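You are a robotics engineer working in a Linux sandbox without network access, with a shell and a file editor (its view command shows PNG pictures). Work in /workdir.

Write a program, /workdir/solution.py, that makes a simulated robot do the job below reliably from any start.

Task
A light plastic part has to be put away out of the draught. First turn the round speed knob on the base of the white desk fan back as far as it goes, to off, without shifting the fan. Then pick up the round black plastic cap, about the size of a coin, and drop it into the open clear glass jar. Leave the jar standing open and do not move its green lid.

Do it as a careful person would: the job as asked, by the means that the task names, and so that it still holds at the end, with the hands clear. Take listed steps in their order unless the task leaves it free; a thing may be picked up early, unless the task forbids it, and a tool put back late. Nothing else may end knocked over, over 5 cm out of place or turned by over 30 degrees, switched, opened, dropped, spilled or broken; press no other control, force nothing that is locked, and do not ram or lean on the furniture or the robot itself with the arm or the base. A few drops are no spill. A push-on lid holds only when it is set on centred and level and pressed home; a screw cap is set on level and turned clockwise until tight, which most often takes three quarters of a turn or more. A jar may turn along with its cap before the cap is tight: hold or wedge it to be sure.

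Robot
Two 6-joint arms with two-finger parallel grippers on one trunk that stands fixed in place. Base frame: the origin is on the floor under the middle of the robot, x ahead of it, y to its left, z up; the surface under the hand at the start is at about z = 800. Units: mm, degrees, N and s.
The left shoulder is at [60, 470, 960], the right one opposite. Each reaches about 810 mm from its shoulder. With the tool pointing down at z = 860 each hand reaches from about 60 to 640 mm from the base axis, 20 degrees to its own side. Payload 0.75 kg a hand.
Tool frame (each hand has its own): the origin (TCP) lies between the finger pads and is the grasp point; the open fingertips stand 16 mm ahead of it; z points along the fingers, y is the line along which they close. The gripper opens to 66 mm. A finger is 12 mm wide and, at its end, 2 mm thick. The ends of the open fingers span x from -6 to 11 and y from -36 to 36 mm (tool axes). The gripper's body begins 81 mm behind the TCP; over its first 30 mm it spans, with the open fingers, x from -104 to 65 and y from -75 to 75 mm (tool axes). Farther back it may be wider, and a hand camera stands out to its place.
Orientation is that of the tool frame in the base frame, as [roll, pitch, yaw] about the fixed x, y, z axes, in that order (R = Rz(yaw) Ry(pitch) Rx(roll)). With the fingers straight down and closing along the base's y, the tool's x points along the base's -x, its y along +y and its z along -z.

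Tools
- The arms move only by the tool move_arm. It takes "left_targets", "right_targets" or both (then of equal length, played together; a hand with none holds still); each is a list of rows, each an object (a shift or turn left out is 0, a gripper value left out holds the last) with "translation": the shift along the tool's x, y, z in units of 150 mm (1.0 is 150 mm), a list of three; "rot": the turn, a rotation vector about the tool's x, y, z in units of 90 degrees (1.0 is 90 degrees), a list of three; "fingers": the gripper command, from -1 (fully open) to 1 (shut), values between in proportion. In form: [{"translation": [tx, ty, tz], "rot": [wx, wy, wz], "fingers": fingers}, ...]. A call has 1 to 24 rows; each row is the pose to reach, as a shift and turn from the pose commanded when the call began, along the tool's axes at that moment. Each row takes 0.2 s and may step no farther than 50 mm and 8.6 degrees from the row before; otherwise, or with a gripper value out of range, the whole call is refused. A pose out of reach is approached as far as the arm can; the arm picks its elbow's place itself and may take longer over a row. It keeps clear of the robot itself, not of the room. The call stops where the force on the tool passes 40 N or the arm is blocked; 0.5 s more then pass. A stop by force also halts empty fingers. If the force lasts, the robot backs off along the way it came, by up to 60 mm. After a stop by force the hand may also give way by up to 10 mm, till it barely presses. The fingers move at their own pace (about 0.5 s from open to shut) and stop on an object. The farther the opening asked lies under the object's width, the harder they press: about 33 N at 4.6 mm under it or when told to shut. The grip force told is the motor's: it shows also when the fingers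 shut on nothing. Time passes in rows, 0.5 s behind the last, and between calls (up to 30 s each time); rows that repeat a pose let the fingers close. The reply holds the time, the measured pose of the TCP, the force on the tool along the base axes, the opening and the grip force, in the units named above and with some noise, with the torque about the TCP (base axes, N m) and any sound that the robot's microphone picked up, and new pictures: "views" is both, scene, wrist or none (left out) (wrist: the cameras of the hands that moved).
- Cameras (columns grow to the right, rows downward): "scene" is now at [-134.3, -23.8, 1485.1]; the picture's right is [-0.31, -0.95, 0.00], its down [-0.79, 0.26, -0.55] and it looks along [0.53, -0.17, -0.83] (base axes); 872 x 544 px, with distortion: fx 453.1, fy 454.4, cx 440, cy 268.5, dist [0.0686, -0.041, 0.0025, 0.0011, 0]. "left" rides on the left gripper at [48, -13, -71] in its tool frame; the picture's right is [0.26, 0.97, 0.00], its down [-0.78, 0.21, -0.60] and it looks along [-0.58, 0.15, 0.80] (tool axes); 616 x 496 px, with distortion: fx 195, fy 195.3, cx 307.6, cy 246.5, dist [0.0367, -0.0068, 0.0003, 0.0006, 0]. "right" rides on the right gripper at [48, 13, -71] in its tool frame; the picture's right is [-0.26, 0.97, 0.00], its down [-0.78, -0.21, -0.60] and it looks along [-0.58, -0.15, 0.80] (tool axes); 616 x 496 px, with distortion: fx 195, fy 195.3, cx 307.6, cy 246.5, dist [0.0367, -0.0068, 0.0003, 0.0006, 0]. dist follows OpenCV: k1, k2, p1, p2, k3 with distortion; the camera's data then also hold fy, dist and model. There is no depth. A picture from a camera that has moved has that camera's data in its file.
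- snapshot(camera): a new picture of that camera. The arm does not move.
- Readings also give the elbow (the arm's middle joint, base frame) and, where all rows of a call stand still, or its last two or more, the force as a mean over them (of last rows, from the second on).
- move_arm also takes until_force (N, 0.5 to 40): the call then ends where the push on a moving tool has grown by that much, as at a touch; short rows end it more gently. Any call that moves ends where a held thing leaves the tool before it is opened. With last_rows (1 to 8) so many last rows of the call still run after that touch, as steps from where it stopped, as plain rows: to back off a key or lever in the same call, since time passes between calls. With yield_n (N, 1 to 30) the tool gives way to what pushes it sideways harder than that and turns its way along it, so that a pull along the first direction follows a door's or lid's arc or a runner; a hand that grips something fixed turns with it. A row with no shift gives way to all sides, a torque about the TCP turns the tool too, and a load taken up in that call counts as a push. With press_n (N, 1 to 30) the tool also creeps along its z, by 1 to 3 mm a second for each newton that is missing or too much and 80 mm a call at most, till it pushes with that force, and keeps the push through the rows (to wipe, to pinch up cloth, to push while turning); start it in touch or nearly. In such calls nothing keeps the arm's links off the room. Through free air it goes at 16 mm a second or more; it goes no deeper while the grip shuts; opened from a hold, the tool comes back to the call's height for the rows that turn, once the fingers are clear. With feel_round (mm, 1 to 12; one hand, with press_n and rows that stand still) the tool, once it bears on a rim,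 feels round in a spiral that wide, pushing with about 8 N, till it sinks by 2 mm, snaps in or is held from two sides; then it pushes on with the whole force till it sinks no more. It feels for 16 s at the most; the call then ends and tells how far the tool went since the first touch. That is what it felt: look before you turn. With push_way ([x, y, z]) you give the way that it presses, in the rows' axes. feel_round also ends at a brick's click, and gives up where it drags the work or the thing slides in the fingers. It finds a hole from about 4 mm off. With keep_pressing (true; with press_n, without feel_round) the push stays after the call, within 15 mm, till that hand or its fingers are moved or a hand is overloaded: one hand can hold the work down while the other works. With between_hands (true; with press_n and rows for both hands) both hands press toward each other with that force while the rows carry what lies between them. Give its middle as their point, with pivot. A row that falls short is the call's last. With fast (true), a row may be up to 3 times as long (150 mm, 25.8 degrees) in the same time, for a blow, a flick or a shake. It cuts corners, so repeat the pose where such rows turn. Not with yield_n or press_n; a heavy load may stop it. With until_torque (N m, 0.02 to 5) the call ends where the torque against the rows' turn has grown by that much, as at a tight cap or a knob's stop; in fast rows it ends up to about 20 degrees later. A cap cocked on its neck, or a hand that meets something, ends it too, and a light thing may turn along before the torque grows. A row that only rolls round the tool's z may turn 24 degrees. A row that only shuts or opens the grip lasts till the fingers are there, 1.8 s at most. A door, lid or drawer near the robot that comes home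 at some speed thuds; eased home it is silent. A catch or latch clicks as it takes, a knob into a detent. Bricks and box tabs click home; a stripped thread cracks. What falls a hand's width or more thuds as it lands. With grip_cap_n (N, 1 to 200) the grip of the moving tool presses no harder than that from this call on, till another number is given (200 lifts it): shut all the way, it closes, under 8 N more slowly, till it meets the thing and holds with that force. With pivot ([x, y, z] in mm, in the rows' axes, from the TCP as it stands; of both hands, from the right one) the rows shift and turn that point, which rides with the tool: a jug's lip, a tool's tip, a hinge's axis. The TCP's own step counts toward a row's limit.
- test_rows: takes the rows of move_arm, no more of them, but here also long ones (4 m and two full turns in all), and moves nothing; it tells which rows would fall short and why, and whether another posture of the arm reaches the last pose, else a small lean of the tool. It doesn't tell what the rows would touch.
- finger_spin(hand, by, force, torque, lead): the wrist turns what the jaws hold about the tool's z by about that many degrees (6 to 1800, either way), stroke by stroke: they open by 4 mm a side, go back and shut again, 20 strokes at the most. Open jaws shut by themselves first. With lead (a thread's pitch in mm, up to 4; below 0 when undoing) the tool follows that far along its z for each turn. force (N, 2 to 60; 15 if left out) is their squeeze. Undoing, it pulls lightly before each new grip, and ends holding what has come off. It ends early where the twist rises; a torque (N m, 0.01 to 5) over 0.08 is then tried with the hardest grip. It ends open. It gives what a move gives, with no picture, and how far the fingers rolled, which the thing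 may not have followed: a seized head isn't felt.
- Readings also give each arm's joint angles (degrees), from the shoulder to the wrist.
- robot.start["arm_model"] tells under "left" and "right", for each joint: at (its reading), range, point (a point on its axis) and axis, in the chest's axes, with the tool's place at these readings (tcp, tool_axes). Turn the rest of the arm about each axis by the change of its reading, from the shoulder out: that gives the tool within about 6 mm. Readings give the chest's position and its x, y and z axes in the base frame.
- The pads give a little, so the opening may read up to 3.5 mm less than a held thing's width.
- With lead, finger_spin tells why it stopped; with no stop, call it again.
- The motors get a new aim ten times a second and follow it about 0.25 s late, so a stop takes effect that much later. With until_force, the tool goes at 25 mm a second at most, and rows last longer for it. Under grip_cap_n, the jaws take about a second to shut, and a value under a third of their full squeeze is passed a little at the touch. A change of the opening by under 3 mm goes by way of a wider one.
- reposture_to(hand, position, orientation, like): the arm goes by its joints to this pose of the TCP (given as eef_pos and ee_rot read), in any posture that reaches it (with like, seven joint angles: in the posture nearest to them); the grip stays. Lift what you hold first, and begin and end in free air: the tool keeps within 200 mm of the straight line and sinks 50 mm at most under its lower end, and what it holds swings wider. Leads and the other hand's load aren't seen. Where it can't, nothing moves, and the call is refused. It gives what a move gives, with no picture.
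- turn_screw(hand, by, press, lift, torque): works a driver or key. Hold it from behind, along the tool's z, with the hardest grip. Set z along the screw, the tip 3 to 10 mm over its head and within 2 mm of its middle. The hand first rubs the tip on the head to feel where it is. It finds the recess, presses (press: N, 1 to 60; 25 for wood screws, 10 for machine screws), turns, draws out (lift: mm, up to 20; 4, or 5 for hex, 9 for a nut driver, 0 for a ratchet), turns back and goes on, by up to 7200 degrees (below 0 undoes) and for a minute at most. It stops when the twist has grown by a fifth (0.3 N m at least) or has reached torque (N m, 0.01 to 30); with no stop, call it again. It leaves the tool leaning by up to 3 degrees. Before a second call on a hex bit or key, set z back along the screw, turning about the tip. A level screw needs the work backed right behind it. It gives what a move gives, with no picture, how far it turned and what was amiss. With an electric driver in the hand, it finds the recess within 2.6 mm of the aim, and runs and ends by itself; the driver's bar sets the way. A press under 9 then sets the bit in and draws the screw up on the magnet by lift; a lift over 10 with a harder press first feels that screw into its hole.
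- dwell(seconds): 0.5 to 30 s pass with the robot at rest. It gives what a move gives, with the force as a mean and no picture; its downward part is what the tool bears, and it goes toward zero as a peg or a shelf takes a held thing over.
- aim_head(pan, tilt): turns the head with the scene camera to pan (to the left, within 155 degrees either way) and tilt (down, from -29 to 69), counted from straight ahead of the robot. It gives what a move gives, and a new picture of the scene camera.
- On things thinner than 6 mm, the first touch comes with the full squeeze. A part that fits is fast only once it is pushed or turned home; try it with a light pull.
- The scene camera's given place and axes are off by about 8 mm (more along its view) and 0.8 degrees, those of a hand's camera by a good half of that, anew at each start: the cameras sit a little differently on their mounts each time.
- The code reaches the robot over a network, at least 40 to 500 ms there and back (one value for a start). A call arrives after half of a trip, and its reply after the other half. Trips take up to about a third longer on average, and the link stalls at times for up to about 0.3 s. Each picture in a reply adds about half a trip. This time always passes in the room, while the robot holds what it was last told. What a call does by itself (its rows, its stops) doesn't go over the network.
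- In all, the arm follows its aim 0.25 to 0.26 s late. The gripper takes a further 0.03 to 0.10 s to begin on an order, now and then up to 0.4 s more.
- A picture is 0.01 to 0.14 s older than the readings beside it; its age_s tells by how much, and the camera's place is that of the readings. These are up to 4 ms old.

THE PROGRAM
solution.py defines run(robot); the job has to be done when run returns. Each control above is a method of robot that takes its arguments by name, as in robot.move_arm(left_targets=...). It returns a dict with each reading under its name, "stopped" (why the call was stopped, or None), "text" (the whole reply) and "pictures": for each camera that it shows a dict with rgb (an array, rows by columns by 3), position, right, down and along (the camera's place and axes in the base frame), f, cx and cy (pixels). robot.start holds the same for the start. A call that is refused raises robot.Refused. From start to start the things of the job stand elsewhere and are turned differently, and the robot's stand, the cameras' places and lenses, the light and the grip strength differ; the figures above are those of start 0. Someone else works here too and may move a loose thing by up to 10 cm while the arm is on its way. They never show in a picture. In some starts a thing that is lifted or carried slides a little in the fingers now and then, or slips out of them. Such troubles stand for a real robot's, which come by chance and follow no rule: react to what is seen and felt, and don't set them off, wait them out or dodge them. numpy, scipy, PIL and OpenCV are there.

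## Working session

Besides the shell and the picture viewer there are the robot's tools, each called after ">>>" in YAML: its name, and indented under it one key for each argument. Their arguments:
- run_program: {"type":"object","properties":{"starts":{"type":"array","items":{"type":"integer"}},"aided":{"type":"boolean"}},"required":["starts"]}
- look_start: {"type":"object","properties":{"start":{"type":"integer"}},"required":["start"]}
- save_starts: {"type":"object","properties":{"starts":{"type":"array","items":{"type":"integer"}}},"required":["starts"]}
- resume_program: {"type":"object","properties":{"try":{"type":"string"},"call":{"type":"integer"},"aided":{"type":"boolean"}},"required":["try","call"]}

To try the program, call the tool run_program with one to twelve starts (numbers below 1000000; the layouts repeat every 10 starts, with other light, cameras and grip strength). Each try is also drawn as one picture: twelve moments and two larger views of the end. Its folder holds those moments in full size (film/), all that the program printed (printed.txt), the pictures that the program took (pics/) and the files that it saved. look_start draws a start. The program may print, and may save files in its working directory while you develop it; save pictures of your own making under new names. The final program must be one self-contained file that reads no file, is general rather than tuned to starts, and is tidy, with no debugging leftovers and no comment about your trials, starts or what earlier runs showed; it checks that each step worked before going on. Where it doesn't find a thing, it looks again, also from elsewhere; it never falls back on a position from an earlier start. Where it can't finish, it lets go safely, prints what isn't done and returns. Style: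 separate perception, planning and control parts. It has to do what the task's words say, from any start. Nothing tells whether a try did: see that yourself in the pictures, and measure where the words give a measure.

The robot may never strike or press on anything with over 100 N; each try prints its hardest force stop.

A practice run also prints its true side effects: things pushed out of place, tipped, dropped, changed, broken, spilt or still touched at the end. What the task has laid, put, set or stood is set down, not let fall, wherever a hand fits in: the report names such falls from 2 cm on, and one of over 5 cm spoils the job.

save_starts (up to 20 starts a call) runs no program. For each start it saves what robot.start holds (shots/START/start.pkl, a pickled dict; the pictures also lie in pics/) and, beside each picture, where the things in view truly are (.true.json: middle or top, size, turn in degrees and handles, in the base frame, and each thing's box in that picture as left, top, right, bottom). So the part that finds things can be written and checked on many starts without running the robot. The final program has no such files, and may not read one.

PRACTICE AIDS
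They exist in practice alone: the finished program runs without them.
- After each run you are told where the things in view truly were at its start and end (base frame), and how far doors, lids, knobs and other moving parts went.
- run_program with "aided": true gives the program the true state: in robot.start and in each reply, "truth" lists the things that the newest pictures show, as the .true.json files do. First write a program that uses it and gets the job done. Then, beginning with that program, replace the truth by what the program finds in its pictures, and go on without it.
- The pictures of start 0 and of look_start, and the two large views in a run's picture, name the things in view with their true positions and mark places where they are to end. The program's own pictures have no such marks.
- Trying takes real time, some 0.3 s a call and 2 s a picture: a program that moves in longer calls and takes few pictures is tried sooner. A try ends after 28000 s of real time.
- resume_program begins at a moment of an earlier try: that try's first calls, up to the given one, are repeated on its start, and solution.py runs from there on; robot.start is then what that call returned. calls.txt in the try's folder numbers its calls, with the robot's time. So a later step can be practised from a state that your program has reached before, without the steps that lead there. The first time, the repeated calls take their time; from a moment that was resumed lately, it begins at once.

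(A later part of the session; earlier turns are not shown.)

>>> run_program:
  starts: [82,83,84,86,88,89,90,95,101,111,117,127]

```text
start 82: the program ran to its end; ended at 198 s after 110 calls; force stops 0; side effects: none; picture: runs/032_start82/film.png
truly, at the start (base frame, mm): desk fan speed dial middle [480.0, -260.0, 847.0], turned to 80.0 degrees (shut 0.0, open 120.0); hinge cap middle [409.0, -166.0, 805.0], turned 172.0 degrees; nut jar middle [346.0, -53.0, 844.0], turned -65.0 degrees; desk fan vanes middle [480.0, -288.0, 1065.0], turned to 18481.3 degrees (shut 0.0, open 180.0); lid middle [380.0, 130.0, 807.0], turned -90.0 degrees; desk fan middle [480.0, -330.0, 999.0], turned 180.0 degrees; spray bottle trigger middle [350.0, 339.0, 1025.0], turned to -0.0 degrees (shut 0.0, open 20.0); spray bottle middle [350.0, 302.0, 935.0], turned -90.0 degrees; kitchen scale middle [558.0, 30.0, 809.0], turned 0.0 degrees; cleaning brush middle [515.0, 220.0, 817.0], turned -78.0 degrees; kitchen scale tare button middle [613.0, -56.0, 819.0], slid to -0.0 (shut 0.0, open 2.0)
truly, at the end (base frame, mm): desk fan speed dial middle [480.0, -260.0, 847.0], turned to -0.0 degrees (shut 0.0, open 120.0); hinge cap middle [360.0, -53.0, 809.0], turned -170.0 degrees; nut jar middle [346.0, -53.0, 844.0], turned -65.0 degrees; spray bottle trigger middle [350.0, 339.0, 1025.0], turned to -0.0 degrees (shut 0.0, open 20.0); lid middle [380.0, 130.0, 807.0], turned -90.0 degrees; desk fan vanes middle [480.0, -288.0, 1065.0], turned to 208631.0 degrees (shut 0.0, open 180.0); spray bottle middle [350.0, 302.0, 935.0], turned -90.0 degrees; kitchen scale middle [558.0, 30.0, 809.0], turned 0.0 degrees; desk fan middle [480.0, -330.0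, 999.0], turned -180.0 degrees; kitchen scale tare button middle [613.0, -56.0, 819.0], slid to -0.0 (shut 0.0, open 2.0); cleaning brush middle [515.0, 220.0, 817.0], turned -78.0 degrees; cleaning rag middle [373.0, 548.0, 801.0], its own corners [[266.0, 645.0, 801.0], [274.0, 447.0, 801.0], [473.0, 455.0, 801.0], [465.0, 652.0, 801.0]], 100% lying open; test probe middle [677.0, -47.0, 806.0], turned -95.0 degrees
truly, parts that move: desk fan speed dial turns from 0 (shut) to 120 (open) degrees: 80 at the start, -0 to 80.3 on the way, -0 at the end; desk fan vanes turns from 0 (shut) to 180 (open) degrees: 18481.3 at the start, 18481.3 to 208631 on the way, 208631 at the end; spray bottle trigger turns from 0 (shut) to 20 (open) degrees: -0 at the start, -0 to -0 on the way, -0 at the end; kitchen scale tare button slides from 0 (shut) to 2 (open) mm: -0 at the start, -0 to -0 on the way, -0 at the end; top right small parts cabinet drawer slides from 0 (shut) to 117 (open) mm: 0 at the start, 0 to 0 on the way, 0 at the end; middle right small parts cabinet drawer slides from 0 (shut) to 117 (open) mm: 0 at the start, 0 to 0 on the way, 0 at the end; bottom right small parts cabinet drawer slides from 0 (shut) to 117 (open) mm: 0 at the start, 0 to 0 on the way, 0 at the end; desk lamp switch slides from 0 (shut) to 2 (open) mm: -0 at the start, -0 to -0 on the way, -0 at the end
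The knob is at its stop, 0 mm from where it was first seen.
Trying again, because the cap is not where it was seen.
The cap lies in the jar.

start 83: the program ran to its end; ended at 218 s after 119 calls; force stops 0; side effects: none; picture: runs/032_start83/film.png
truly, at the start (base frame, mm): desk fan speed dial middle [480.0, -210.0, 847.0], turned to 80.0 degrees (shut 0.0, open 120.0); hinge cap middle [416.0, -7.0, 805.0], turned -62.0 degrees; nut jar middle [302.0, -29.0, 844.0], turned -161.0 degrees; desk fan vanes middle [480.0, -238.0, 1065.0], turned to 19265.4 degrees (shut 0.0, open 180.0); desk fan middle [480.0, -280.0, 999.0], turned 180.0 degrees; lid middle [380.0, 180.0, 807.0], turned -90.0 degrees; spray bottle trigger middle [350.0, 389.0, 1025.0], turned to -0.0 degrees (shut 0.0, open 20.0); spray bottle middle [350.0, 353.0, 935.0], turned -90.0 degrees; kitchen scale middle [558.0, 80.0, 809.0], turned 0.0 degrees; cleaning brush middle [515.0, 270.0, 817.0], turned -78.0 degrees; kitchen scale tare button middle [613.0, -6.0, 819.0], slid to -0.0 (shut 0.0, open 2.0)
truly, at the end (base frame, mm): desk fan speed dial middle [479.0, -210.0, 847.0], turned to 0.0 degrees (shut 0.0, open 120.0); hinge cap middle [295.0, -38.0, 809.0], turned 100.0 degrees; nut jar middle [302.0, -29.0, 844.0], turned -161.0 degrees; spray bottle trigger middle [350.0, 389.0, 1025.0], turned to -0.0 degrees (shut 0.0, open 20.0); desk fan vanes middle [479.0, -238.0, 1065.0], turned to 236007.4 degrees (shut 0.0, open 180.0); desk fan middle [480.0, -280.0, 999.0], turned -180.0 degrees; lid middle [380.0, 180.0, 807.0], turned -90.0 degrees; kitchen scale middle [558.0, 80.0, 809.0], turned 0.0 degrees; spray bottle middle [350.0, 353.0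, 935.0], turned -90.0 degrees; kitchen scale tare button middle [613.0, -6.0, 819.0], slid to -0.0 (shut 0.0, open 2.0); test probe middle [677.0, 3.0, 806.0], turned -95.0 degrees; cleaning brush middle [515.0, 270.0, 817.0], turned -78.0 degrees; cleaning rag middle [373.0, 598.0, 801.0], its own corners [[266.0, 695.0, 801.0], [274.0, 497.0, 801.0], [473.0, 505.0, 801.0], [465.0, 702.0, 801.0]], 100% lying open; test probe middle [716.0, 43.0, 806.0], turned -86.0 degrees
truly, parts that move: desk fan speed dial turns from 0 (shut) to 120 (open) degrees: 80 at the start, -0 to 81.3 on the way, 0 at the end; desk fan vanes turns from 0 (shut) to 180 (open) degrees: 19265.4 at the start, 19265.4 to 236007 on the way, 236007 at the end; spray bottle trigger turns from 0 (shut) to 20 (open) degrees: -0 at the start, -0 to -0 on the way, -0 at the end; kitchen scale tare button slides from 0 (shut) to 2 (open) mm: -0 at the start, -0 to -0 on the way, -0 at the end; slotted terminal screw turns from 0 (shut) to 340 (open) degrees: 0 at the start, 0 to 0 on the way, 0 at the end; cross-head terminal screw turns from 0 (shut) to 340 (open) degrees: 0 at the start, 0 to 0 on the way, 0 at the end; top right small parts cabinet drawer slides from 0 (shut) to 117 (open) mm: 0 at the start, 0 to 0 on the way, 0 at the end; middle right small parts cabinet drawer slides from 0 (shut) to 117 (open) mm: 0 at the start, 0 to 0 on the way, 0 at the end
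The knob is at its stop, 0 mm from where it was first seen.
Trying again, because the cap is not where it was seen.
The cap lies in the jar.

start 84: the program ran to its end; ended at 214 s after 101 calls; force stops 0; side effects: none; picture: runs/032_start84/film.png
truly, at the start (base frame, mm): desk fan speed dial middle [480.0, -260.0, 847.0], turned to 80.0 degrees (shut 0.0, open 120.0); hinge cap middle [340.0, -132.0, 805.0], turned -63.0 degrees; nut jar middle [386.0, -43.0, 844.0], turned 146.0 degrees; desk fan vanes middle [480.0, -288.0, 1065.0], turned to 19063.1 degrees (shut 0.0, open 180.0); lid middle [380.0, 130.0, 807.0], turned -90.0 degrees; desk fan middle [480.0, -330.0, 999.0], turned 180.0 degrees; spray bottle trigger middle [350.0, 339.0, 1025.0], turned to -0.0 degrees (shut 0.0, open 20.0); spray bottle middle [350.0, 302.0, 935.0], turned -90.0 degrees; kitchen scale middle [558.0, 30.0, 809.0], turned 0.0 degrees; cleaning brush middle [515.0, 220.0, 817.0], turned -78.0 degrees; kitchen scale tare button middle [613.0, -56.0, 819.0], slid to -0.0 (shut 0.0, open 2.0)
truly, at the end (base frame, mm): desk fan speed dial middle [480.0, -260.0, 847.0], turned to -0.0 degrees (shut 0.0, open 120.0); hinge cap middle [385.0, -42.0, 809.0], turned -61.0 degrees; nut jar middle [386.0, -43.0, 844.0], turned 146.0 degrees; desk fan vanes middle [480.0, -288.0, 1065.0], turned to 225017.5 degrees (shut 0.0, open 180.0); spray bottle trigger middle [350.0, 339.0, 1025.0], turned to -0.0 degrees (shut 0.0, open 20.0); desk fan middle [480.0, -330.0, 999.0], turned -180.0 degrees; kitchen scale middle [558.0, 30.0, 809.0], turned 0.0 degrees; kitchen scale tare button middle [613.0, -56.0, 819.0], slid to -0.0 (shut 0.0, open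 2.0); lid middle [380.0, 130.0, 807.0], turned -90.0 degrees; spray bottle middle [350.0, 302.0, 935.0], turned -90.0 degrees; test probe middle [677.0, -47.0, 806.0], turned -95.0 degrees; cleaning brush middle [515.0, 220.0, 817.0], turned -78.0 degrees; test probe middle [716.0, -7.0, 806.0], turned -86.0 degrees; cleaning rag middle [373.0, 548.0, 801.0], its own corners [[266.0, 645.0, 801.0], [274.0, 447.0, 801.0], [473.0, 455.0, 801.0], [465.0, 652.0, 801.0]], 100% lying open; top right small parts cabinet drawer middle [818.0, -155.0, 960.0], slid to 0.0 (shut 0.0, open 117.0); lid middle [610.0, 250.0, 847.0], turned -120.0 degrees
truly, parts that move: desk fan speed dial turns from 0 (shut) to 120 (open) degrees: 80 at the start, -0 to 83 on the way, -0 at the end; desk fan vanes turns from 0 (shut) to 180 (open) degrees: 19063.1 at the start, 19063.1 to 225018 on the way, 225018 at the end; spray bottle trigger turns from 0 (shut) to 20 (open) degrees: -0 at the start, -0 to -0 on the way, -0 at the end; kitchen scale tare button slides from 0 (shut) to 2 (open) mm: -0 at the start, -0 to -0 on the way, -0 at the end; middle right small parts cabinet drawer slides from 0 (shut) to 117 (open) mm: 0 at the start, 0 to 0 on the way, 0 at the end; top right small parts cabinet drawer slides from 0 (shut) to 117 (open) mm: 0 at the start, 0 to 0 on the way, 0 at the end; bottom right small parts cabinet drawer slides from 0 (shut) to 117 (open) mm: 0 at the start, 0 to 0 on the way, 0 at the end
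The knob is at its stop, 0 mm from where it was first seen.
The cap lies in the jar.

start 86: the program ran to its end; ended at 217 s after 118 calls; force stops 0; side effects: none; picture: runs/032_start86/film.png
truly, at the start (base frame, mm): desk fan speed dial middle [480.0, -210.0, 847.0], turned to 80.0 degrees (shut 0.0, open 120.0); hinge cap middle [382.0, -45.0, 805.0], turned 116.0 degrees; nut jar middle [313.0, -39.0, 844.0], turned -121.0 degrees; desk fan vanes middle [480.0, -238.0, 1065.0], turned to 21921.0 degrees (shut 0.0, open 180.0); desk fan middle [480.0, -280.0, 999.0], turned 180.0 degrees; lid middle [380.0, 180.0, 807.0], turned -90.0 degrees; spray bottle trigger middle [350.0, 389.0, 1025.0], turned to -0.0 degrees (shut 0.0, open 20.0); spray bottle middle [350.0, 353.0, 935.0], turned -90.0 degrees; kitchen scale middle [558.0, 80.0, 809.0], turned 0.0 degrees; cleaning brush middle [515.0, 270.0, 817.0], turned -78.0 degrees; kitchen scale tare button middle [613.0, -6.0, 819.0], slid to -0.0 (shut 0.0, open 2.0)
truly, at the end (base frame, mm): desk fan speed dial middle [480.0, -210.0, 847.0], turned to -0.0 degrees (shut 0.0, open 120.0); hinge cap middle [315.0, -29.0, 809.0], turned 118.0 degrees; nut jar middle [313.0, -39.0, 844.0], turned -121.0 degrees; spray bottle trigger middle [350.0, 389.0, 1025.0], turned to -0.0 degrees (shut 0.0, open 20.0); desk fan vanes middle [480.0, -238.0, 1065.0], turned to 248762.6 degrees (shut 0.0, open 180.0); lid middle [380.0, 180.0, 807.0], turned -90.0 degrees; desk fan middle [480.0, -280.0, 999.0], turned 180.0 degrees; spray bottle middle [350.0, 353.0, 935.0], turned -90.0 degrees; kitchen scale middle [558.0, 80.0, 809.0], turned 0.0 degrees; kitchen scale tare button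 middle [613.0, -6.0, 819.0], slid to -0.0 (shut 0.0, open 2.0); cleaning rag middle [373.0, 598.0, 801.0], its own corners [[266.0, 695.0, 801.0], [274.0, 497.0, 801.0], [473.0, 505.0, 801.0], [465.0, 702.0, 801.0]], 100% lying open; cleaning brush middle [515.0, 270.0, 817.0], turned -78.0 degrees; test probe middle [677.0, 3.0, 806.0], turned -95.0 degrees
truly, parts that move: desk fan speed dial turns from 0 (shut) to 120 (open) degrees: 80 at the start, -0 to 80.8 on the way, -0 at the end; desk fan vanes turns from 0 (shut) to 180 (open) degrees: 21921 at the start, 21921 to 248763 on the way, 248763 at the end; spray bottle trigger turns from 0 (shut) to 20 (open) degrees: -0 at the start, -0 to -0 on the way, -0 at the end; kitchen scale tare button slides from 0 (shut) to 2 (open) mm: -0 at the start, -0 to -0 on the way, -0 at the end; slotted terminal screw turns from 0 (shut) to 340 (open) degrees: 0 at the start, 0 to 0 on the way, 0 at the end; cross-head terminal screw turns from 0 (shut) to 340 (open) degrees: 0 at the start, 0 to 0 on the way, 0 at the end; middle right small parts cabinet drawer slides from 0 (shut) to 117 (open) mm: 0 at the start, 0 to 0 on the way, 0 at the end; top right small parts cabinet drawer slides from 0 (shut) to 117 (open) mm: 0 at the start, 0 to 0 on the way, 0 at the end
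The knob is at its stop, 0 mm from where it was first seen.
The cap lies in the jar.

start 88: the program ran to its end; ended at 156 s after 89 calls; force stops 0; side effects: none; picture: runs/032_start88/film.png
truly, at the start (base frame, mm): desk fan speed dial middle [530.0, -260.0, 847.0], turned to 80.0 degrees (shut 0.0, open 120.0); hinge cap middle [420.0, -185.0, 805.0], turned 138.0 degrees; nut jar middle [391.0, -92.0, 844.0], turned -59.0 degrees; desk fan vanes middle [530.0, -288.0, 1065.0], turned to 18456.0 degrees (shut 0.0, open 180.0); lid middle [430.0, 130.0, 807.0], turned -90.0 degrees; spray bottle middle [400.0, 302.0, 935.0], turned -90.0 degrees; desk fan middle [530.0, -330.0, 999.0], turned 180.0 degrees; kitchen scale middle [608.0, 30.0, 809.0], turned 0.0 degrees; cleaning brush middle [565.0, 220.0, 817.0], turned -78.0 degrees; spares drawer middle [473.0, 130.0, 680.0], slid to 0.0 (shut 0.0, open 300.0)
truly, at the end (base frame, mm): desk fan speed dial middle [530.0, -260.0, 847.0], turned to -0.0 degrees (shut 0.0, open 120.0); hinge cap middle [391.0, -93.0, 809.0], turned 141.0 degrees; nut jar middle [391.0, -92.0, 844.0], turned -59.0 degrees; spray bottle trigger middle [400.0, 339.0, 1025.0], turned to -0.0 degrees (shut 0.0, open 20.0); lid middle [430.0, 130.0, 807.0], turned -90.0 degrees; desk fan vanes middle [530.0, -288.0, 1065.0], turned to 174696.1 degrees (shut 0.0, open 180.0); kitchen scale middle [608.0, 30.0, 809.0], turned 0.0 degrees; spray bottle middle [400.0, 302.0, 935.0], turned -90.0 degrees; desk fan middle [530.0, -330.0, 999.0], turned -180.0 degrees; kitchen scale tare button middle [663.0, -56.0, 819.0], slid to -0.0 (shut 0.0, open 2.0); cleaning brush middle [565.0, 220.0, 817.0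], turned -78.0 degrees; spares drawer middle [473.0, 130.0, 680.0], slid to 0.0 (shut 0.0, open 300.0); cleaning rag middle [423.0, 548.0, 801.0], its own corners [[316.0, 645.0, 801.0], [324.0, 447.0, 801.0], [523.0, 455.0, 801.0], [515.0, 652.0, 801.0]], 100% lying open; test probe middle [727.0, -47.0, 806.0], turned -95.0 degrees
truly, parts that move: desk fan speed dial turns from 0 (shut) to 120 (open) degrees: 80 at the start, -0 to 80.1 on the way, -0 at the end; desk fan vanes turns from 0 (shut) to 180 (open) degrees: 18456 at the start, 18456 to 174696 on the way, 174696 at the end; spares drawer slides from 0 (shut) to 300 (open) mm: 0 at the start, 0 to 0 on the way, 0 at the end; spray bottle trigger turns from 0 (shut) to 20 (open) degrees: -0 at the start, -0 to -0 on the way, -0 at the end; kitchen scale tare button slides from 0 (shut) to 2 (open) mm: -0 at the start, -0 to -0 on the way, -0 at the end; middle right small parts cabinet drawer slides from 0 (shut) to 117 (open) mm: 0 at the start, 0 to 0 on the way, 0 at the end; top right small parts cabinet drawer slides from 0 (shut) to 117 (open) mm: 0 at the start, 0 to 0 on the way, 0 at the end; bottom right small parts cabinet drawer slides from 0 (shut) to 117 (open) mm: 0 at the start, 0 to 0 on the way, 0 at the end
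The knob is at its stop, 0 mm from where it was first seen.
The cap lies in the jar.

start 89: the program ran to its end; ended at 197 s after 104 calls; force stops 0; side effects: none; picture: runs/032_start89/film.png
truly, at the start (base frame, mm): desk fan speed dial middle [480.0, -260.0, 847.0], turned to 80.0 degrees (shut 0.0, open 120.0); hinge cap middle [321.0, -117.0, 805.0], turned 118.0 degrees; nut jar middle [370.0, -11.0, 844.0], turned -163.0 degrees; desk fan vanes middle [480.0, -288.0, 1065.0], turned to 19012.5 degrees (shut 0.0, open 180.0); lid middle [380.0, 130.0, 807.0], turned -90.0 degrees; desk fan middle [480.0, -330.0, 999.0], turned 180.0 degrees; spray bottle middle [350.0, 303.0, 935.0], turned -90.0 degrees; kitchen scale middle [558.0, 30.0, 809.0], turned 0.0 degrees; cleaning brush middle [515.0, 220.0, 817.0], turned -78.0 degrees; kitchen scale tare button middle [613.0, -56.0, 819.0], slid to -0.0 (shut 0.0, open 2.0)
truly, at the end (base frame, mm): desk fan speed dial middle [480.0, -260.0, 847.0], turned to -0.0 degrees (shut 0.0, open 120.0); hinge cap middle [384.0, -8.0, 812.0], turned 101.0 degrees; nut jar middle [370.0, -11.0, 844.0], turned -163.0 degrees; spray bottle trigger middle [350.0, 339.0, 1025.0], turned to -0.0 degrees (shut 0.0, open 20.0); lid middle [380.0, 130.0, 807.0], turned -90.0 degrees; desk fan vanes middle [480.0, -288.0, 1065.0], turned to 217909.2 degrees (shut 0.0, open 180.0); kitchen scale middle [558.0, 30.0, 809.0], turned 0.0 degrees; kitchen scale tare button middle [613.0, -56.0, 819.0], slid to -0.0 (shut 0.0, open 2.0); desk fan middle [480.0, -330.0, 999.0], turned 180.0 degrees; spray bottle middle [350.0, 303.0, 935.0], turned -90.0 degrees; cleaning brush middle [515.0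, 220.0, 817.0], turned -78.0 degrees; test probe middle [677.0, -47.0, 806.0], turned -95.0 degrees; cleaning rag middle [373.0, 548.0, 801.0], its own corners [[266.0, 645.0, 801.0], [274.0, 447.0, 801.0], [473.0, 455.0, 801.0], [465.0, 652.0, 801.0]], 100% lying open; test probe middle [716.0, -7.0, 806.0], turned -86.0 degrees; lid middle [610.0, 250.0, 847.0], turned -120.0 degrees; flux jar middle [610.0, 250.0, 825.0], turned -120.0 degrees
truly, parts that move: desk fan speed dial turns from 0 (shut) to 120 (open) degrees: 80 at the start, -0 to 80.2 on the way, -0 at the end; desk fan vanes turns from 0 (shut) to 180 (open) degrees: 19012.5 at the start, 19012.5 to 217909 on the way, 217909 at the end; kitchen scale tare button slides from 0 (shut) to 2 (open) mm: -0 at the start, -0 to -0 on the way, -0 at the end; spray bottle trigger turns from 0 (shut) to 20 (open) degrees: -0 at the start, -0 to -0 on the way, -0 at the end; middle right small parts cabinet drawer slides from 0 (shut) to 117 (open) mm: 0 at the start, 0 to 0 on the way, 0 at the end; top right small parts cabinet drawer slides from 0 (shut) to 117 (open) mm: 0 at the start, 0 to 0 on the way, 0 at the end; bottom right small parts cabinet drawer slides from 0 (shut) to 117 (open) mm: 0 at the start, 0 to 0 on the way, 0 at the end; desk lamp switch slides from 0 (shut) to 2 (open) mm: -0 at the start, -0 to -0 on the way, -0 at the end
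The knob is at its stop, 0 mm from where it was first seen.
The cap lies in the jar.

start 90: the program ran to its end; ended at 158 s after 93 calls; force stops 0; side effects: none; picture: runs/032_start90/film.png
truly, at the start (base frame, mm): desk fan speed dial middle [480.0, -260.0, 847.0], turned to 80.0 degrees (shut 0.0, open 120.0); hinge cap middle [407.0, -102.0, 805.0], turned 173.0 degrees; nut jar middle [293.0, -2.0, 844.0], turned 135.0 degrees; desk fan vanes middle [480.0, -288.0, 1065.0], turned to 18709.0 degrees (shut 0.0, open 180.0); desk fan middle [480.0, -330.0, 999.0], turned 180.0 degrees; lid middle [380.0, 130.0, 807.0], turned -90.0 degrees; spray bottle trigger middle [350.0, 339.0, 1025.0], turned to -0.0 degrees (shut 0.0, open 20.0); spray bottle middle [350.0, 302.0, 935.0], turned -90.0 degrees; kitchen scale middle [558.0, 30.0, 809.0], turned 0.0 degrees; cleaning brush middle [515.0, 220.0, 817.0], turned -78.0 degrees; kitchen scale tare button middle [613.0, -56.0, 819.0], slid to -0.0 (shut 0.0, open 2.0)
truly, at the end (base frame, mm): desk fan speed dial middle [480.0, -260.0, 847.0], turned to -0.0 degrees (shut 0.0, open 120.0); hinge cap middle [292.0, -2.0, 809.0], turned 157.0 degrees; nut jar middle [293.0, -2.0, 844.0], turned 135.0 degrees; spray bottle trigger middle [350.0, 339.0, 1025.0], turned to -0.0 degrees (shut 0.0, open 20.0); lid middle [380.0, 130.0, 807.0], turned -90.0 degrees; spray bottle middle [350.0, 302.0, 935.0], turned -90.0 degrees; desk fan vanes middle [480.0, -288.0, 1065.0], turned to 183570.2 degrees (shut 0.0, open 180.0); kitchen scale middle [558.0, 30.0, 809.0], turned 0.0 degrees; desk fan middle [480.0, -330.0, 999.0], turned -180.0 degrees; cleaning rag middle [373.0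, 548.0, 801.0], its own corners [[266.0, 645.0, 801.0], [274.0, 447.0, 801.0], [473.0, 455.0, 801.0], [465.0, 652.0, 801.0]], 100% lying open; cleaning brush middle [515.0, 220.0, 817.0], turned -78.0 degrees; kitchen scale tare button middle [613.0, -56.0, 819.0], slid to -0.0 (shut 0.0, open 2.0)
truly, parts that move: desk fan speed dial turns from 0 (shut) to 120 (open) degrees: 80 at the start, -0 to 81.8 on the way, -0 at the end; desk fan vanes turns from 0 (shut) to 180 (open) degrees: 18709 at the start, 18709 to 183570 on the way, 183570 at the end; spray bottle trigger turns from 0 (shut) to 20 (open) degrees: -0 at the start, -0 to -0 on the way, -0 at the end; kitchen scale tare button slides from 0 (shut) to 2 (open) mm: -0 at the start, -0 to -0 on the way, -0 at the end; middle right small parts cabinet drawer slides from 0 (shut) to 117 (open) mm: 0 at the start, 0 to 0 on the way, 0 at the end; top right small parts cabinet drawer slides from 0 (shut) to 117 (open) mm: 0 at the start, 0 to 0 on the way, 0 at the end; bottom right small parts cabinet drawer slides from 0 (shut) to 117 (open) mm: 0 at the start, 0 to 0 on the way, 0 at the end
The knob is at its stop, 0 mm from where it was first seen.
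The cap lies in the jar.

start 95: the program ran to its end; ended at 189 s after 116 calls; force stops 0; side effects: none; picture: runs/032_start95/film.png
truly, at the start (base frame, mm): desk fan speed dial middle [530.0, -310.0, 847.0], turned to 80.0 degrees (shut 0.0, open 120.0); hinge cap middle [342.0, -127.0, 805.0], turned -144.0 degrees; nut jar middle [433.0, -111.0, 844.0], turned -70.0 degrees; spray bottle trigger middle [400.0, 289.0, 1025.0], turned to -0.0 degrees (shut 0.0, open 20.0); desk fan vanes middle [530.0, -338.0, 1065.0], turned to 17014.3 degrees (shut 0.0, open 180.0); spray bottle middle [400.0, 252.0, 935.0], turned -90.0 degrees; cleaning rag middle [423.0, 498.0, 801.0], its own corners [[316.0, 595.0, 801.0], [324.0, 397.0, 801.0], [523.0, 405.0, 801.0], [515.0, 602.0, 801.0]], 100% lying open; desk fan middle [530.0, -380.0, 999.0], turned 180.0 degrees; radio board middle [585.0, 435.0, 809.0], turned -114.0 degrees; lamp driver board middle [575.0, 540.0, 809.0], turned -71.0 degrees; terminal block middle [575.0, 310.0, 813.0], turned -97.0 degrees; stripped cable end middle [682.0, 343.0, 820.0], turned -70.0 degrees; cable lug block middle [690.0, 320.0, 812.0], turned -70.0 degrees; cleaning brush middle [565.0, 170.0, 817.0], turned -78.0 degrees
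truly, at the end (base frame, mm): desk fan speed dial middle [530.0, -310.0, 847.0], turned to -0.0 degrees (shut 0.0, open 120.0); hinge cap middle [432.0, -111.0, 809.0], turned -140.0 degrees; nut jar middle [433.0, -111.0, 844.0], turned -70.0 degrees; spray bottle trigger middle [400.0, 289.0, 1025.0], turned to -0.0 degrees (shut 0.0, open 20.0); desk fan vanes middle [530.0, -338.0, 1065.0], turned to 183772.4 degrees (shut 0.0, open 180.0); desk fan middle [530.0, -380.0, 999.0], turned 180.0 degrees; kitchen scale middle [608.0, -20.0, 809.0], turned 0.0 degrees; kitchen scale tare button middle [663.0, -106.0, 819.0], slid to -0.0 (shut 0.0, open 2.0); lid middle [430.0, 80.0, 807.0], turned -90.0 degrees; spray bottle middle [400.0, 252.0, 935.0], turned -90.0 degrees; cleaning rag middle [423.0, 498.0, 801.0], its own corners [[316.0, 595.0, 801.0], [324.0, 397.0, 801.0], [523.0, 405.0, 801.0], [515.0, 602.0, 801.0]], 100% lying open; test probe middle [727.0, -97.0, 806.0], turned -95.0 degrees; radio board middle [585.0, 435.0, 809.0], turned -114.0 degrees; lamp driver board middle [575.0, 540.0, 809.0], turned -71.0 degrees; test probe middle [766.0, -57.0, 806.0], turned -86.0 degrees; cleaning brush middle [565.0, 170.0, 817.0], turned -78.0 degrees
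truly, parts that move: desk fan speed dial turns from 0 (shut) to 120 (open) degrees: 80 at the start, -0 to 80 on the way, -0 at the end; spray bottle trigger turns from 0 (shut) to 20 (open) degrees: -0 at the start, -0 to -0 on the way, -0 at the end; desk fan vanes turns from 0 (shut) to 180 (open) degrees: 17014.3 at the start, 17014.3 to 183772 on the way, 183772 at the end; kitchen scale tare button slides from 0 (shut) to 2 (open) mm: -0 at the start, -0 to -0 on the way, -0 at the end; spares drawer slides from 0 (shut) to 300 (open) mm: 0 at the start, 0 to 0 on the way, 0 at the end; middle right small parts cabinet drawer slides from 0 (shut) to 117 (open) mm: 0 at the start, 0 to 0 on the way, 0 at the end; bottom right small parts cabinet drawer slides from 0 (shut) to 117 (open) mm: 0 at the start, 0 to 0 on the way, 0 at the end
The knob is at its stop, 0 mm from where it was first seen.
Trying again, because the cap does not show between the fingers.
The cap lies in the jar.

start 101: the program ran to its end; ended at 162 s after 96 calls; force stops 0; side effects: none; picture: runs/032_start101/film.png
truly, at the start (base frame, mm): desk fan speed dial middle [480.0, -210.0, 847.0], turned to 80.0 degrees (shut 0.0, open 120.0); hinge cap middle [434.0, -59.0, 805.0], turned 25.0 degrees; nut jar middle [371.0, 10.0, 844.0], turned -55.0 degrees; desk fan vanes middle [480.0, -238.0, 1065.0], turned to 19493.1 degrees (shut 0.0, open 180.0); desk fan middle [480.0, -280.0, 999.0], turned 180.0 degrees; lid middle [380.0, 180.0, 807.0], turned -90.0 degrees; spray bottle trigger middle [350.0, 389.0, 1025.0], turned to -0.0 degrees (shut 0.0, open 20.0); spray bottle middle [350.0, 353.0, 935.0], turned -90.0 degrees; kitchen scale middle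 [558.0, 80.0, 809.0], turned 0.0 degrees; cleaning brush middle [515.0, 270.0, 817.0], turned -78.0 degrees; kitchen scale tare button middle [613.0, -6.0, 819.0], slid to -0.0 (shut 0.0, open 2.0)
truly, at the end (base frame, mm): desk fan speed dial middle [480.0, -210.0, 847.0], turned to -0.0 degrees (shut 0.0, open 120.0); hinge cap middle [388.0, 4.0, 812.0], turned 92.0 degrees; nut jar middle [371.0, 10.0, 844.0], turned -56.0 degrees; spray bottle trigger middle [350.0, 389.0, 1025.0], turned to -0.0 degrees (shut 0.0, open 20.0); desk fan vanes middle [480.0, -238.0, 1065.0], turned to 181201.4 degrees (shut 0.0, open 180.0); desk fan middle [480.0, -280.0, 999.0], turned -180.0 degrees; lid middle [380.0, 180.0, 807.0], turned -90.0 degrees; kitchen scale middle [558.0, 80.0, 809.0], turned 0.0 degrees; spray bottle middle [350.0, 353.0, 935.0], turned -90.0 degrees; kitchen scale tare button middle [613.0, -6.0, 819.0], slid to -0.0 (shut 0.0, open 2.0); test probe middle [677.0, 3.0, 806.0], turned -95.0 degrees; cleaning brush middle [515.0, 270.0, 817.0], turned -78.0 degrees; cleaning rag middle [373.0, 598.0, 801.0], its own corners [[266.0, 695.0, 801.0], [274.0, 497.0, 801.0], [473.0, 505.0, 801.0], [465.0, 702.0, 801.0]], 100% lying open; test probe middle [716.0, 43.0, 806.0], turned -86.0 degrees
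truly, parts that move: desk fan speed dial turns from 0 (shut) to 120 (open) degrees: 80 at the start, -0 to 80.2 on the way, -0 at the end; desk fan vanes turns from 0 (shut) to 180 (open) degrees: 19493.1 at the start, 19493.1 to 181201 on the way, 181201 at the end; spray bottle trigger turns from 0 (shut) to 20 (open) degrees: -0 at the start, -0 to -0 on the way, -0 at the end; kitchen scale tare button slides from 0 (shut) to 2 (open) mm: -0 at the start, -0 to -0 on the way, -0 at the end; middle right small parts cabinet drawer slides from 0 (shut) to 117 (open) mm: 0 at the start, 0 to 0 on the way, 0 at the end; top right small parts cabinet drawer slides from 0 (shut) to 117 (open) mm: 0 at the start, 0 to 0 on the way, 0 at the end; bottom right small parts cabinet drawer slides from 0 (shut) to 117 (open) mm: 0 at the start, 0 to 0 on the way, 0 at the end; desk lamp switch slides from 0 (shut) to 2 (open) mm: -0 at the start, -0 to -0 on the way, -0 at the end
The knob is at its stop, 0 mm from where it was first seen.
The cap lies in the jar.

start 111: the program ran to its end; ended at 185 s after 102 calls; force stops 0; side effects: none; picture: runs/032_start111/film.png
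truly, at the start (base frame, mm): desk fan speed dial middle [480.0, -210.0, 847.0], turned to 80.0 degrees (shut 0.0, open 120.0); hinge cap middle [434.0, -59.0, 805.0], turned 25.0 degrees; nut jar middle [371.0, 10.0, 844.0], turned -55.0 degrees; desk fan vanes middle [480.0, -238.0, 1065.0], turned to 18481.3 degrees (shut 0.0, open 180.0); lid middle [380.0, 180.0, 807.0], turned -90.0 degrees; desk fan middle [480.0, -280.0, 999.0], turned 180.0 degrees; spray bottle trigger middle [350.0, 389.0, 1025.0], turned to -0.0 degrees (shut 0.0, open 20.0); spray bottle middle [350.0, 353.0, 935.0], turned -90.0 degrees; kitchen scale middle [558.0, 80.0, 809.0], turned 0.0 degrees; cleaning brush middle [515.0, 270.0, 817.0], turned -78.0 degrees; kitchen scale tare button middle [613.0, -6.0, 819.0], slid to -0.0 (shut 0.0, open 2.0)
truly, at the end (base frame, mm): desk fan speed dial middle [480.0, -210.0, 847.0], turned to -0.0 degrees (shut 0.0, open 120.0); hinge cap middle [315.0, 95.0, 809.0], turned 41.0 degrees; nut jar middle [317.0, 94.0, 844.0], turned -51.0 degrees; spray bottle trigger middle [350.0, 389.0, 1025.0], turned to -0.0 degrees (shut 0.0, open 20.0); lid middle [380.0, 180.0, 807.0], turned -90.0 degrees; desk fan vanes middle [480.0, -238.0, 1065.0], turned to 189068.0 degrees (shut 0.0, open 180.0); spray bottle middle [350.0, 353.0, 935.0], turned -90.0 degrees; kitchen scale middle [558.0, 80.0, 809.0], turned 0.0 degrees; desk fan middle [480.0, -280.0, 999.0], turned -180.0 degrees; kitchen scale tare button middle [613.0, -6.0, 819.0], slid to -0.0 (shut 0.0, open 2.0); cleaning brush middle [515.0, 270.0, 817.0], turned -78.0 degrees; cleaning rag middle [373.0, 598.0, 801.0], its own corners [[266.0, 695.0, 801.0], [274.0, 497.0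, 801.0], [473.0, 505.0, 801.0], [465.0, 702.0, 801.0]], 100% lying open; test probe middle [677.0, 3.0, 806.0], turned -95.0 degrees
truly, parts that move: desk fan speed dial turns from 0 (shut) to 120 (open) degrees: 80 at the start, -0 to 80.4 on the way, -0 at the end; desk fan vanes turns from 0 (shut) to 180 (open) degrees: 18481.3 at the start, 18481.3 to 189068 on the way, 189068 at the end; spray bottle trigger turns from 0 (shut) to 20 (open) degrees: -0 at the start, -0 to -0 on the way, -0 at the end; kitchen scale tare button slides from 0 (shut) to 2 (open) mm: -0 at the start, -0 to -0 on the way, -0 at the end; middle right small parts cabinet drawer slides from 0 (shut) to 117 (open) mm: 0 at the start, 0 to 0 on the way, 0 at the end; top right small parts cabinet drawer slides from 0 (shut) to 117 (open) mm: 0 at the start, 0 to 0 on the way, 0 at the end; bottom right small parts cabinet drawer slides from 0 (shut) to 117 (open) mm: 0 at the start, 0 to 0 on the way, 0 at the end; desk lamp switch slides from 0 (shut) to 2 (open) mm: -0 at the start, -0 to -0 on the way, -0 at the end
The knob is at its stop, 1 mm from where it was first seen.
Trying again, because the jar has been moved.
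The cap lies in the jar.

start 117: the program ran to its end; ended at 242 s after 119 calls; force stops 0; side effects: none; picture: runs/032_start117/film.png
truly, at the start (base frame, mm): desk fan speed dial middle [530.0, -210.0, 847.0], turned to 80.0 degrees (shut 0.0, open 120.0); hinge cap middle [479.0, -10.0, 805.0], turned -72.0 degrees; nut jar middle [397.0, 79.0, 844.0], turned 9.0 degrees; desk fan vanes middle [530.0, -238.0, 1065.0], turned to 18152.5 degrees (shut 0.0, open 180.0); desk fan middle [530.0, -280.0, 999.0], turned 180.0 degrees; spray bottle trigger middle [400.0, 389.0, 1025.0], turned to -0.0 degrees (shut 0.0, open 20.0); lid middle [430.0, 180.0, 807.0], turned -90.0 degrees; spray bottle middle [400.0, 353.0, 935.0], turned -90.0 degrees; cleaning brush middle [565.0, 270.0, 817.0], turned -78.0 degrees; kitchen scale middle [608.0, 80.0, 809.0], turned 0.0 degrees
truly, at the end (base frame, mm): desk fan speed dial middle [529.0, -210.0, 847.0], turned to -0.0 degrees (shut 0.0, open 120.0); hinge cap middle [388.0, 67.0, 809.0], turned 6.0 degrees; nut jar middle [397.0, 79.0, 844.0], turned 9.0 degrees; spray bottle trigger middle [400.0, 389.0, 1025.0], turned to -0.0 degrees (shut 0.0, open 20.0); lid middle [430.0, 180.0, 807.0], turned -90.0 degrees; spray bottle middle [400.0, 353.0, 935.0], turned -90.0 degrees; desk fan vanes middle [529.0, -238.0, 1065.0], turned to 274975.3 degrees (shut 0.0, open 180.0); kitchen scale middle [608.0, 80.0, 809.0], turned 0.0 degrees; desk fan middle [529.0, -280.0, 999.0], turned -180.0 degrees; spares drawer middle [473.0, 180.0, 680.0], slid to 0.0 (shut 0.0, open 300.0); kitchen scale tare button middle [663.0, -6.0, 819.0], slid to -0.0 (shut 0.0, open 2.0); cleaning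 brush middle [565.0, 270.0, 817.0], turned -78.0 degrees; cleaning rag middle [423.0, 598.0, 801.0], its own corners [[316.0, 695.0, 801.0], [324.0, 497.0, 801.0], [523.0, 505.0, 801.0], [515.0, 702.0, 801.0]], 100% lying open
truly, parts that move: desk fan speed dial turns from 0 (shut) to 120 (open) degrees: 80 at the start, -0 to 80 on the way, -0 at the end; desk fan vanes turns from 0 (shut) to 180 (open) degrees: 18152.5 at the start, 18152.5 to 274975 on the way, 274975 at the end; spray bottle trigger turns from 0 (shut) to 20 (open) degrees: -0 at the start, -0 to -0 on the way, -0 at the end; kitchen scale tare button slides from 0 (shut) to 2 (open) mm: -0 at the start, -0 to -0 on the way, -0 at the end; spares drawer slides from 0 (shut) to 300 (open) mm: 0 at the start, 0 to 0 on the way, 0 at the end; top right small parts cabinet drawer slides from 0 (shut) to 117 (open) mm: 0 at the start, 0 to 0 on the way, 0 at the end; middle right small parts cabinet drawer slides from 0 (shut) to 117 (open) mm: 0 at the start, 0 to 0 on the way, 0 at the end; bottom right small parts cabinet drawer slides from 0 (shut) to 117 (open) mm: 0 at the start, 0 to 0 on the way, 0 at the end
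The knob is at its stop, 0 mm from where it was first seen.
The cap lies in the jar.

start 127: the program ran to its end; ended at 256 s after 141 calls; force stops 0; side effects: none; picture: runs/032_start127/film.png
truly, at the start (base frame, mm): desk fan speed dial middle [530.0, -210.0, 847.0], turned to 80.0 degrees (shut 0.0, open 120.0); hinge cap middle [479.0, -10.0, 805.0], turned -72.0 degrees; nut jar middle [397.0, 79.0, 844.0], turned 9.0 degrees; desk fan vanes middle [530.0, -238.0, 1065.0], turned to 18354.9 degrees (shut 0.0, open 180.0); lid middle [430.0, 180.0, 807.0], turned -90.0 degrees; desk fan middle [530.0, -280.0, 999.0], turned 180.0 degrees; spray bottle trigger middle [400.0, 389.0, 1025.0], turned to -0.0 degrees (shut 0.0, open 20.0); spray bottle middle [400.0, 353.0, 935.0], turned -90.0 degrees; kitchen scale middle [608.0, 80.0, 809.0], turned 0.0 degrees; cleaning brush middle [565.0, 270.0, 817.0], turned -78.0 degrees; spares drawer middle [473.0, 180.0, 680.0], slid to 0.0 (shut 0.0, open 300.0)
truly, at the end (base frame, mm): desk fan speed dial middle [530.0, -210.0, 847.0], turned to -0.0 degrees (shut 0.0, open 120.0); hinge cap middle [396.0, 76.0, 809.0], turned -67.0 degrees; nut jar middle [397.0, 79.0, 844.0], turned 9.0 degrees; spray bottle trigger middle [400.0, 389.0, 1025.0], turned to -0.0 degrees (shut 0.0, open 20.0); lid middle [430.0, 180.0, 807.0], turned -90.0 degrees; spray bottle middle [400.0, 353.0, 935.0], turned -90.0 degrees; desk fan vanes middle [530.0, -238.0, 1065.0], turned to 211303.2 degrees (shut 0.0, open 180.0); kitchen scale middle [608.0, 80.0, 809.0], turned 0.0 degrees; desk fan middle [530.0, -280.0, 999.0], turned -180.0 degrees; spares drawer middle [473.0, 180.0,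 680.0], slid to 0.0 (shut 0.0, open 300.0); kitchen scale tare button middle [663.0, -6.0, 819.0], slid to -0.0 (shut 0.0, open 2.0); cleaning brush middle [565.0, 270.0, 817.0], turned -78.0 degrees; cleaning rag middle [423.0, 598.0, 801.0], its own corners [[316.0, 695.0, 801.0], [324.0, 497.0, 801.0], [523.0, 505.0, 801.0], [515.0, 702.0, 801.0]], 100% lying open
truly, parts that move: desk fan speed dial turns from 0 (shut) to 120 (open) degrees: 80 at the start, -0 to 80.3 on the way, -0 at the end; desk fan vanes turns from 0 (shut) to 180 (open) degrees: 18354.9 at the start, 18354.9 to 211303 on the way, 211303 at the end; spray bottle trigger turns from 0 (shut) to 20 (open) degrees: -0 at the start, -0 to -0 on the way, -0 at the end; spares drawer slides from 0 (shut) to 300 (open) mm: 0 at the start, 0 to 0 on the way, 0 at the end; kitchen scale tare button slides from 0 (shut) to 2 (open) mm: -0 at the start, -0 to -0 on the way, -0 at the end; middle right small parts cabinet drawer slides from 0 (shut) to 117 (open) mm: 0 at the start, 0 to 0 on the way, 0 at the end; top right small parts cabinet drawer slides from 0 (shut) to 117 (open) mm: 0 at the start, 0 to 0 on the way, 0 at the end; bottom right small parts cabinet drawer slides from 0 (shut) to 117 (open) mm: 0 at the start, 0 to 0 on the way, 0 at the end
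The knob is at its stop, 0 mm from where it was first seen.
Trying again, because the cap is not where it was seen.
The cap lies in the jar.
```

View /workdir/runs/032_start111/film.png

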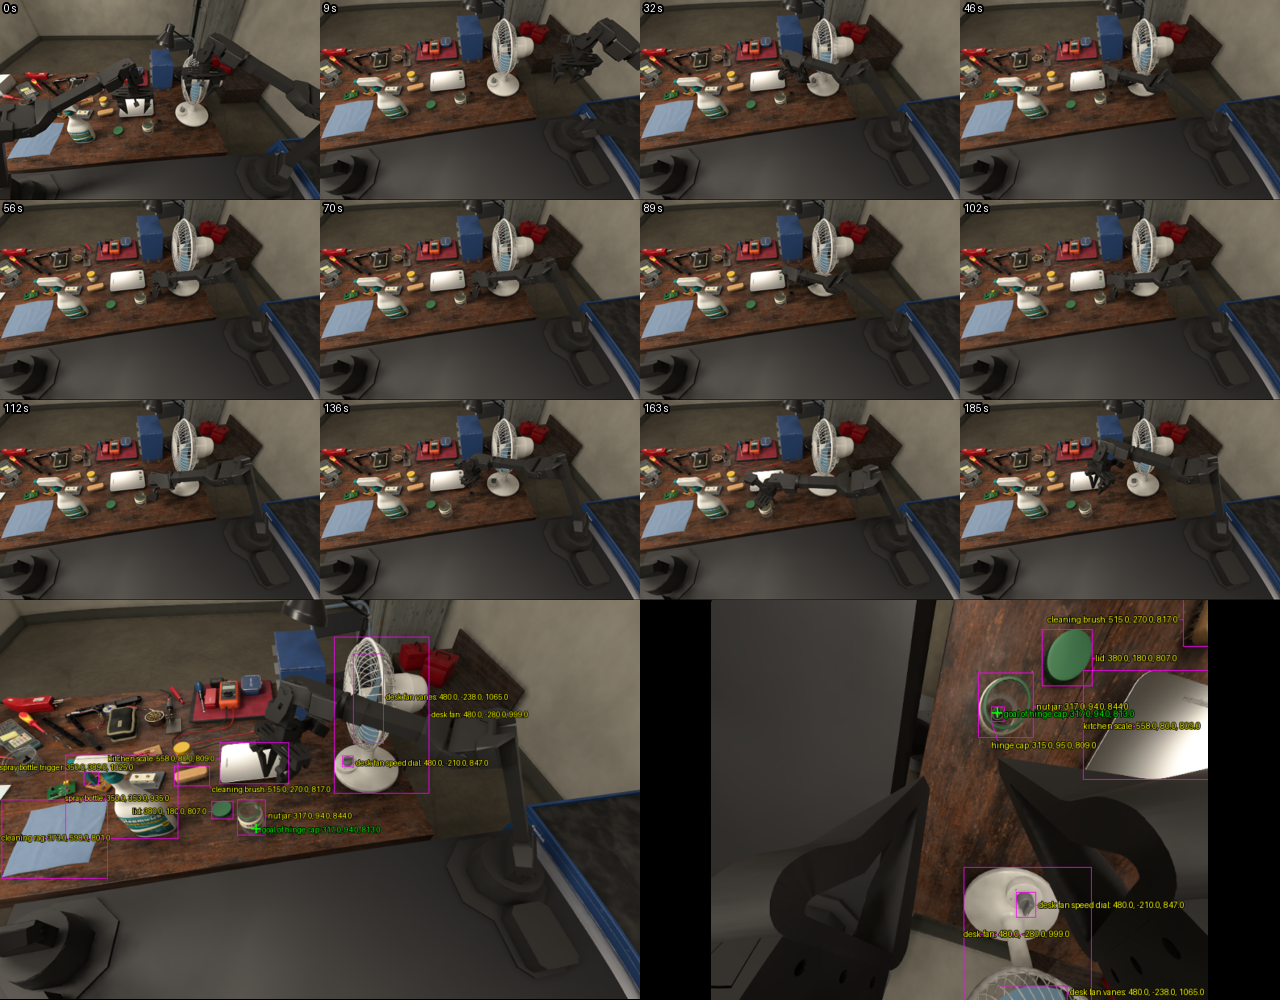

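```bash
cd /workdir/dev; cp ../solution.py good_032.py; mkdir -p bak032; cp p1.py p2.py p3.py bak032/; cmp cand_032.py good_032.py && echo same
```

```text
same
```

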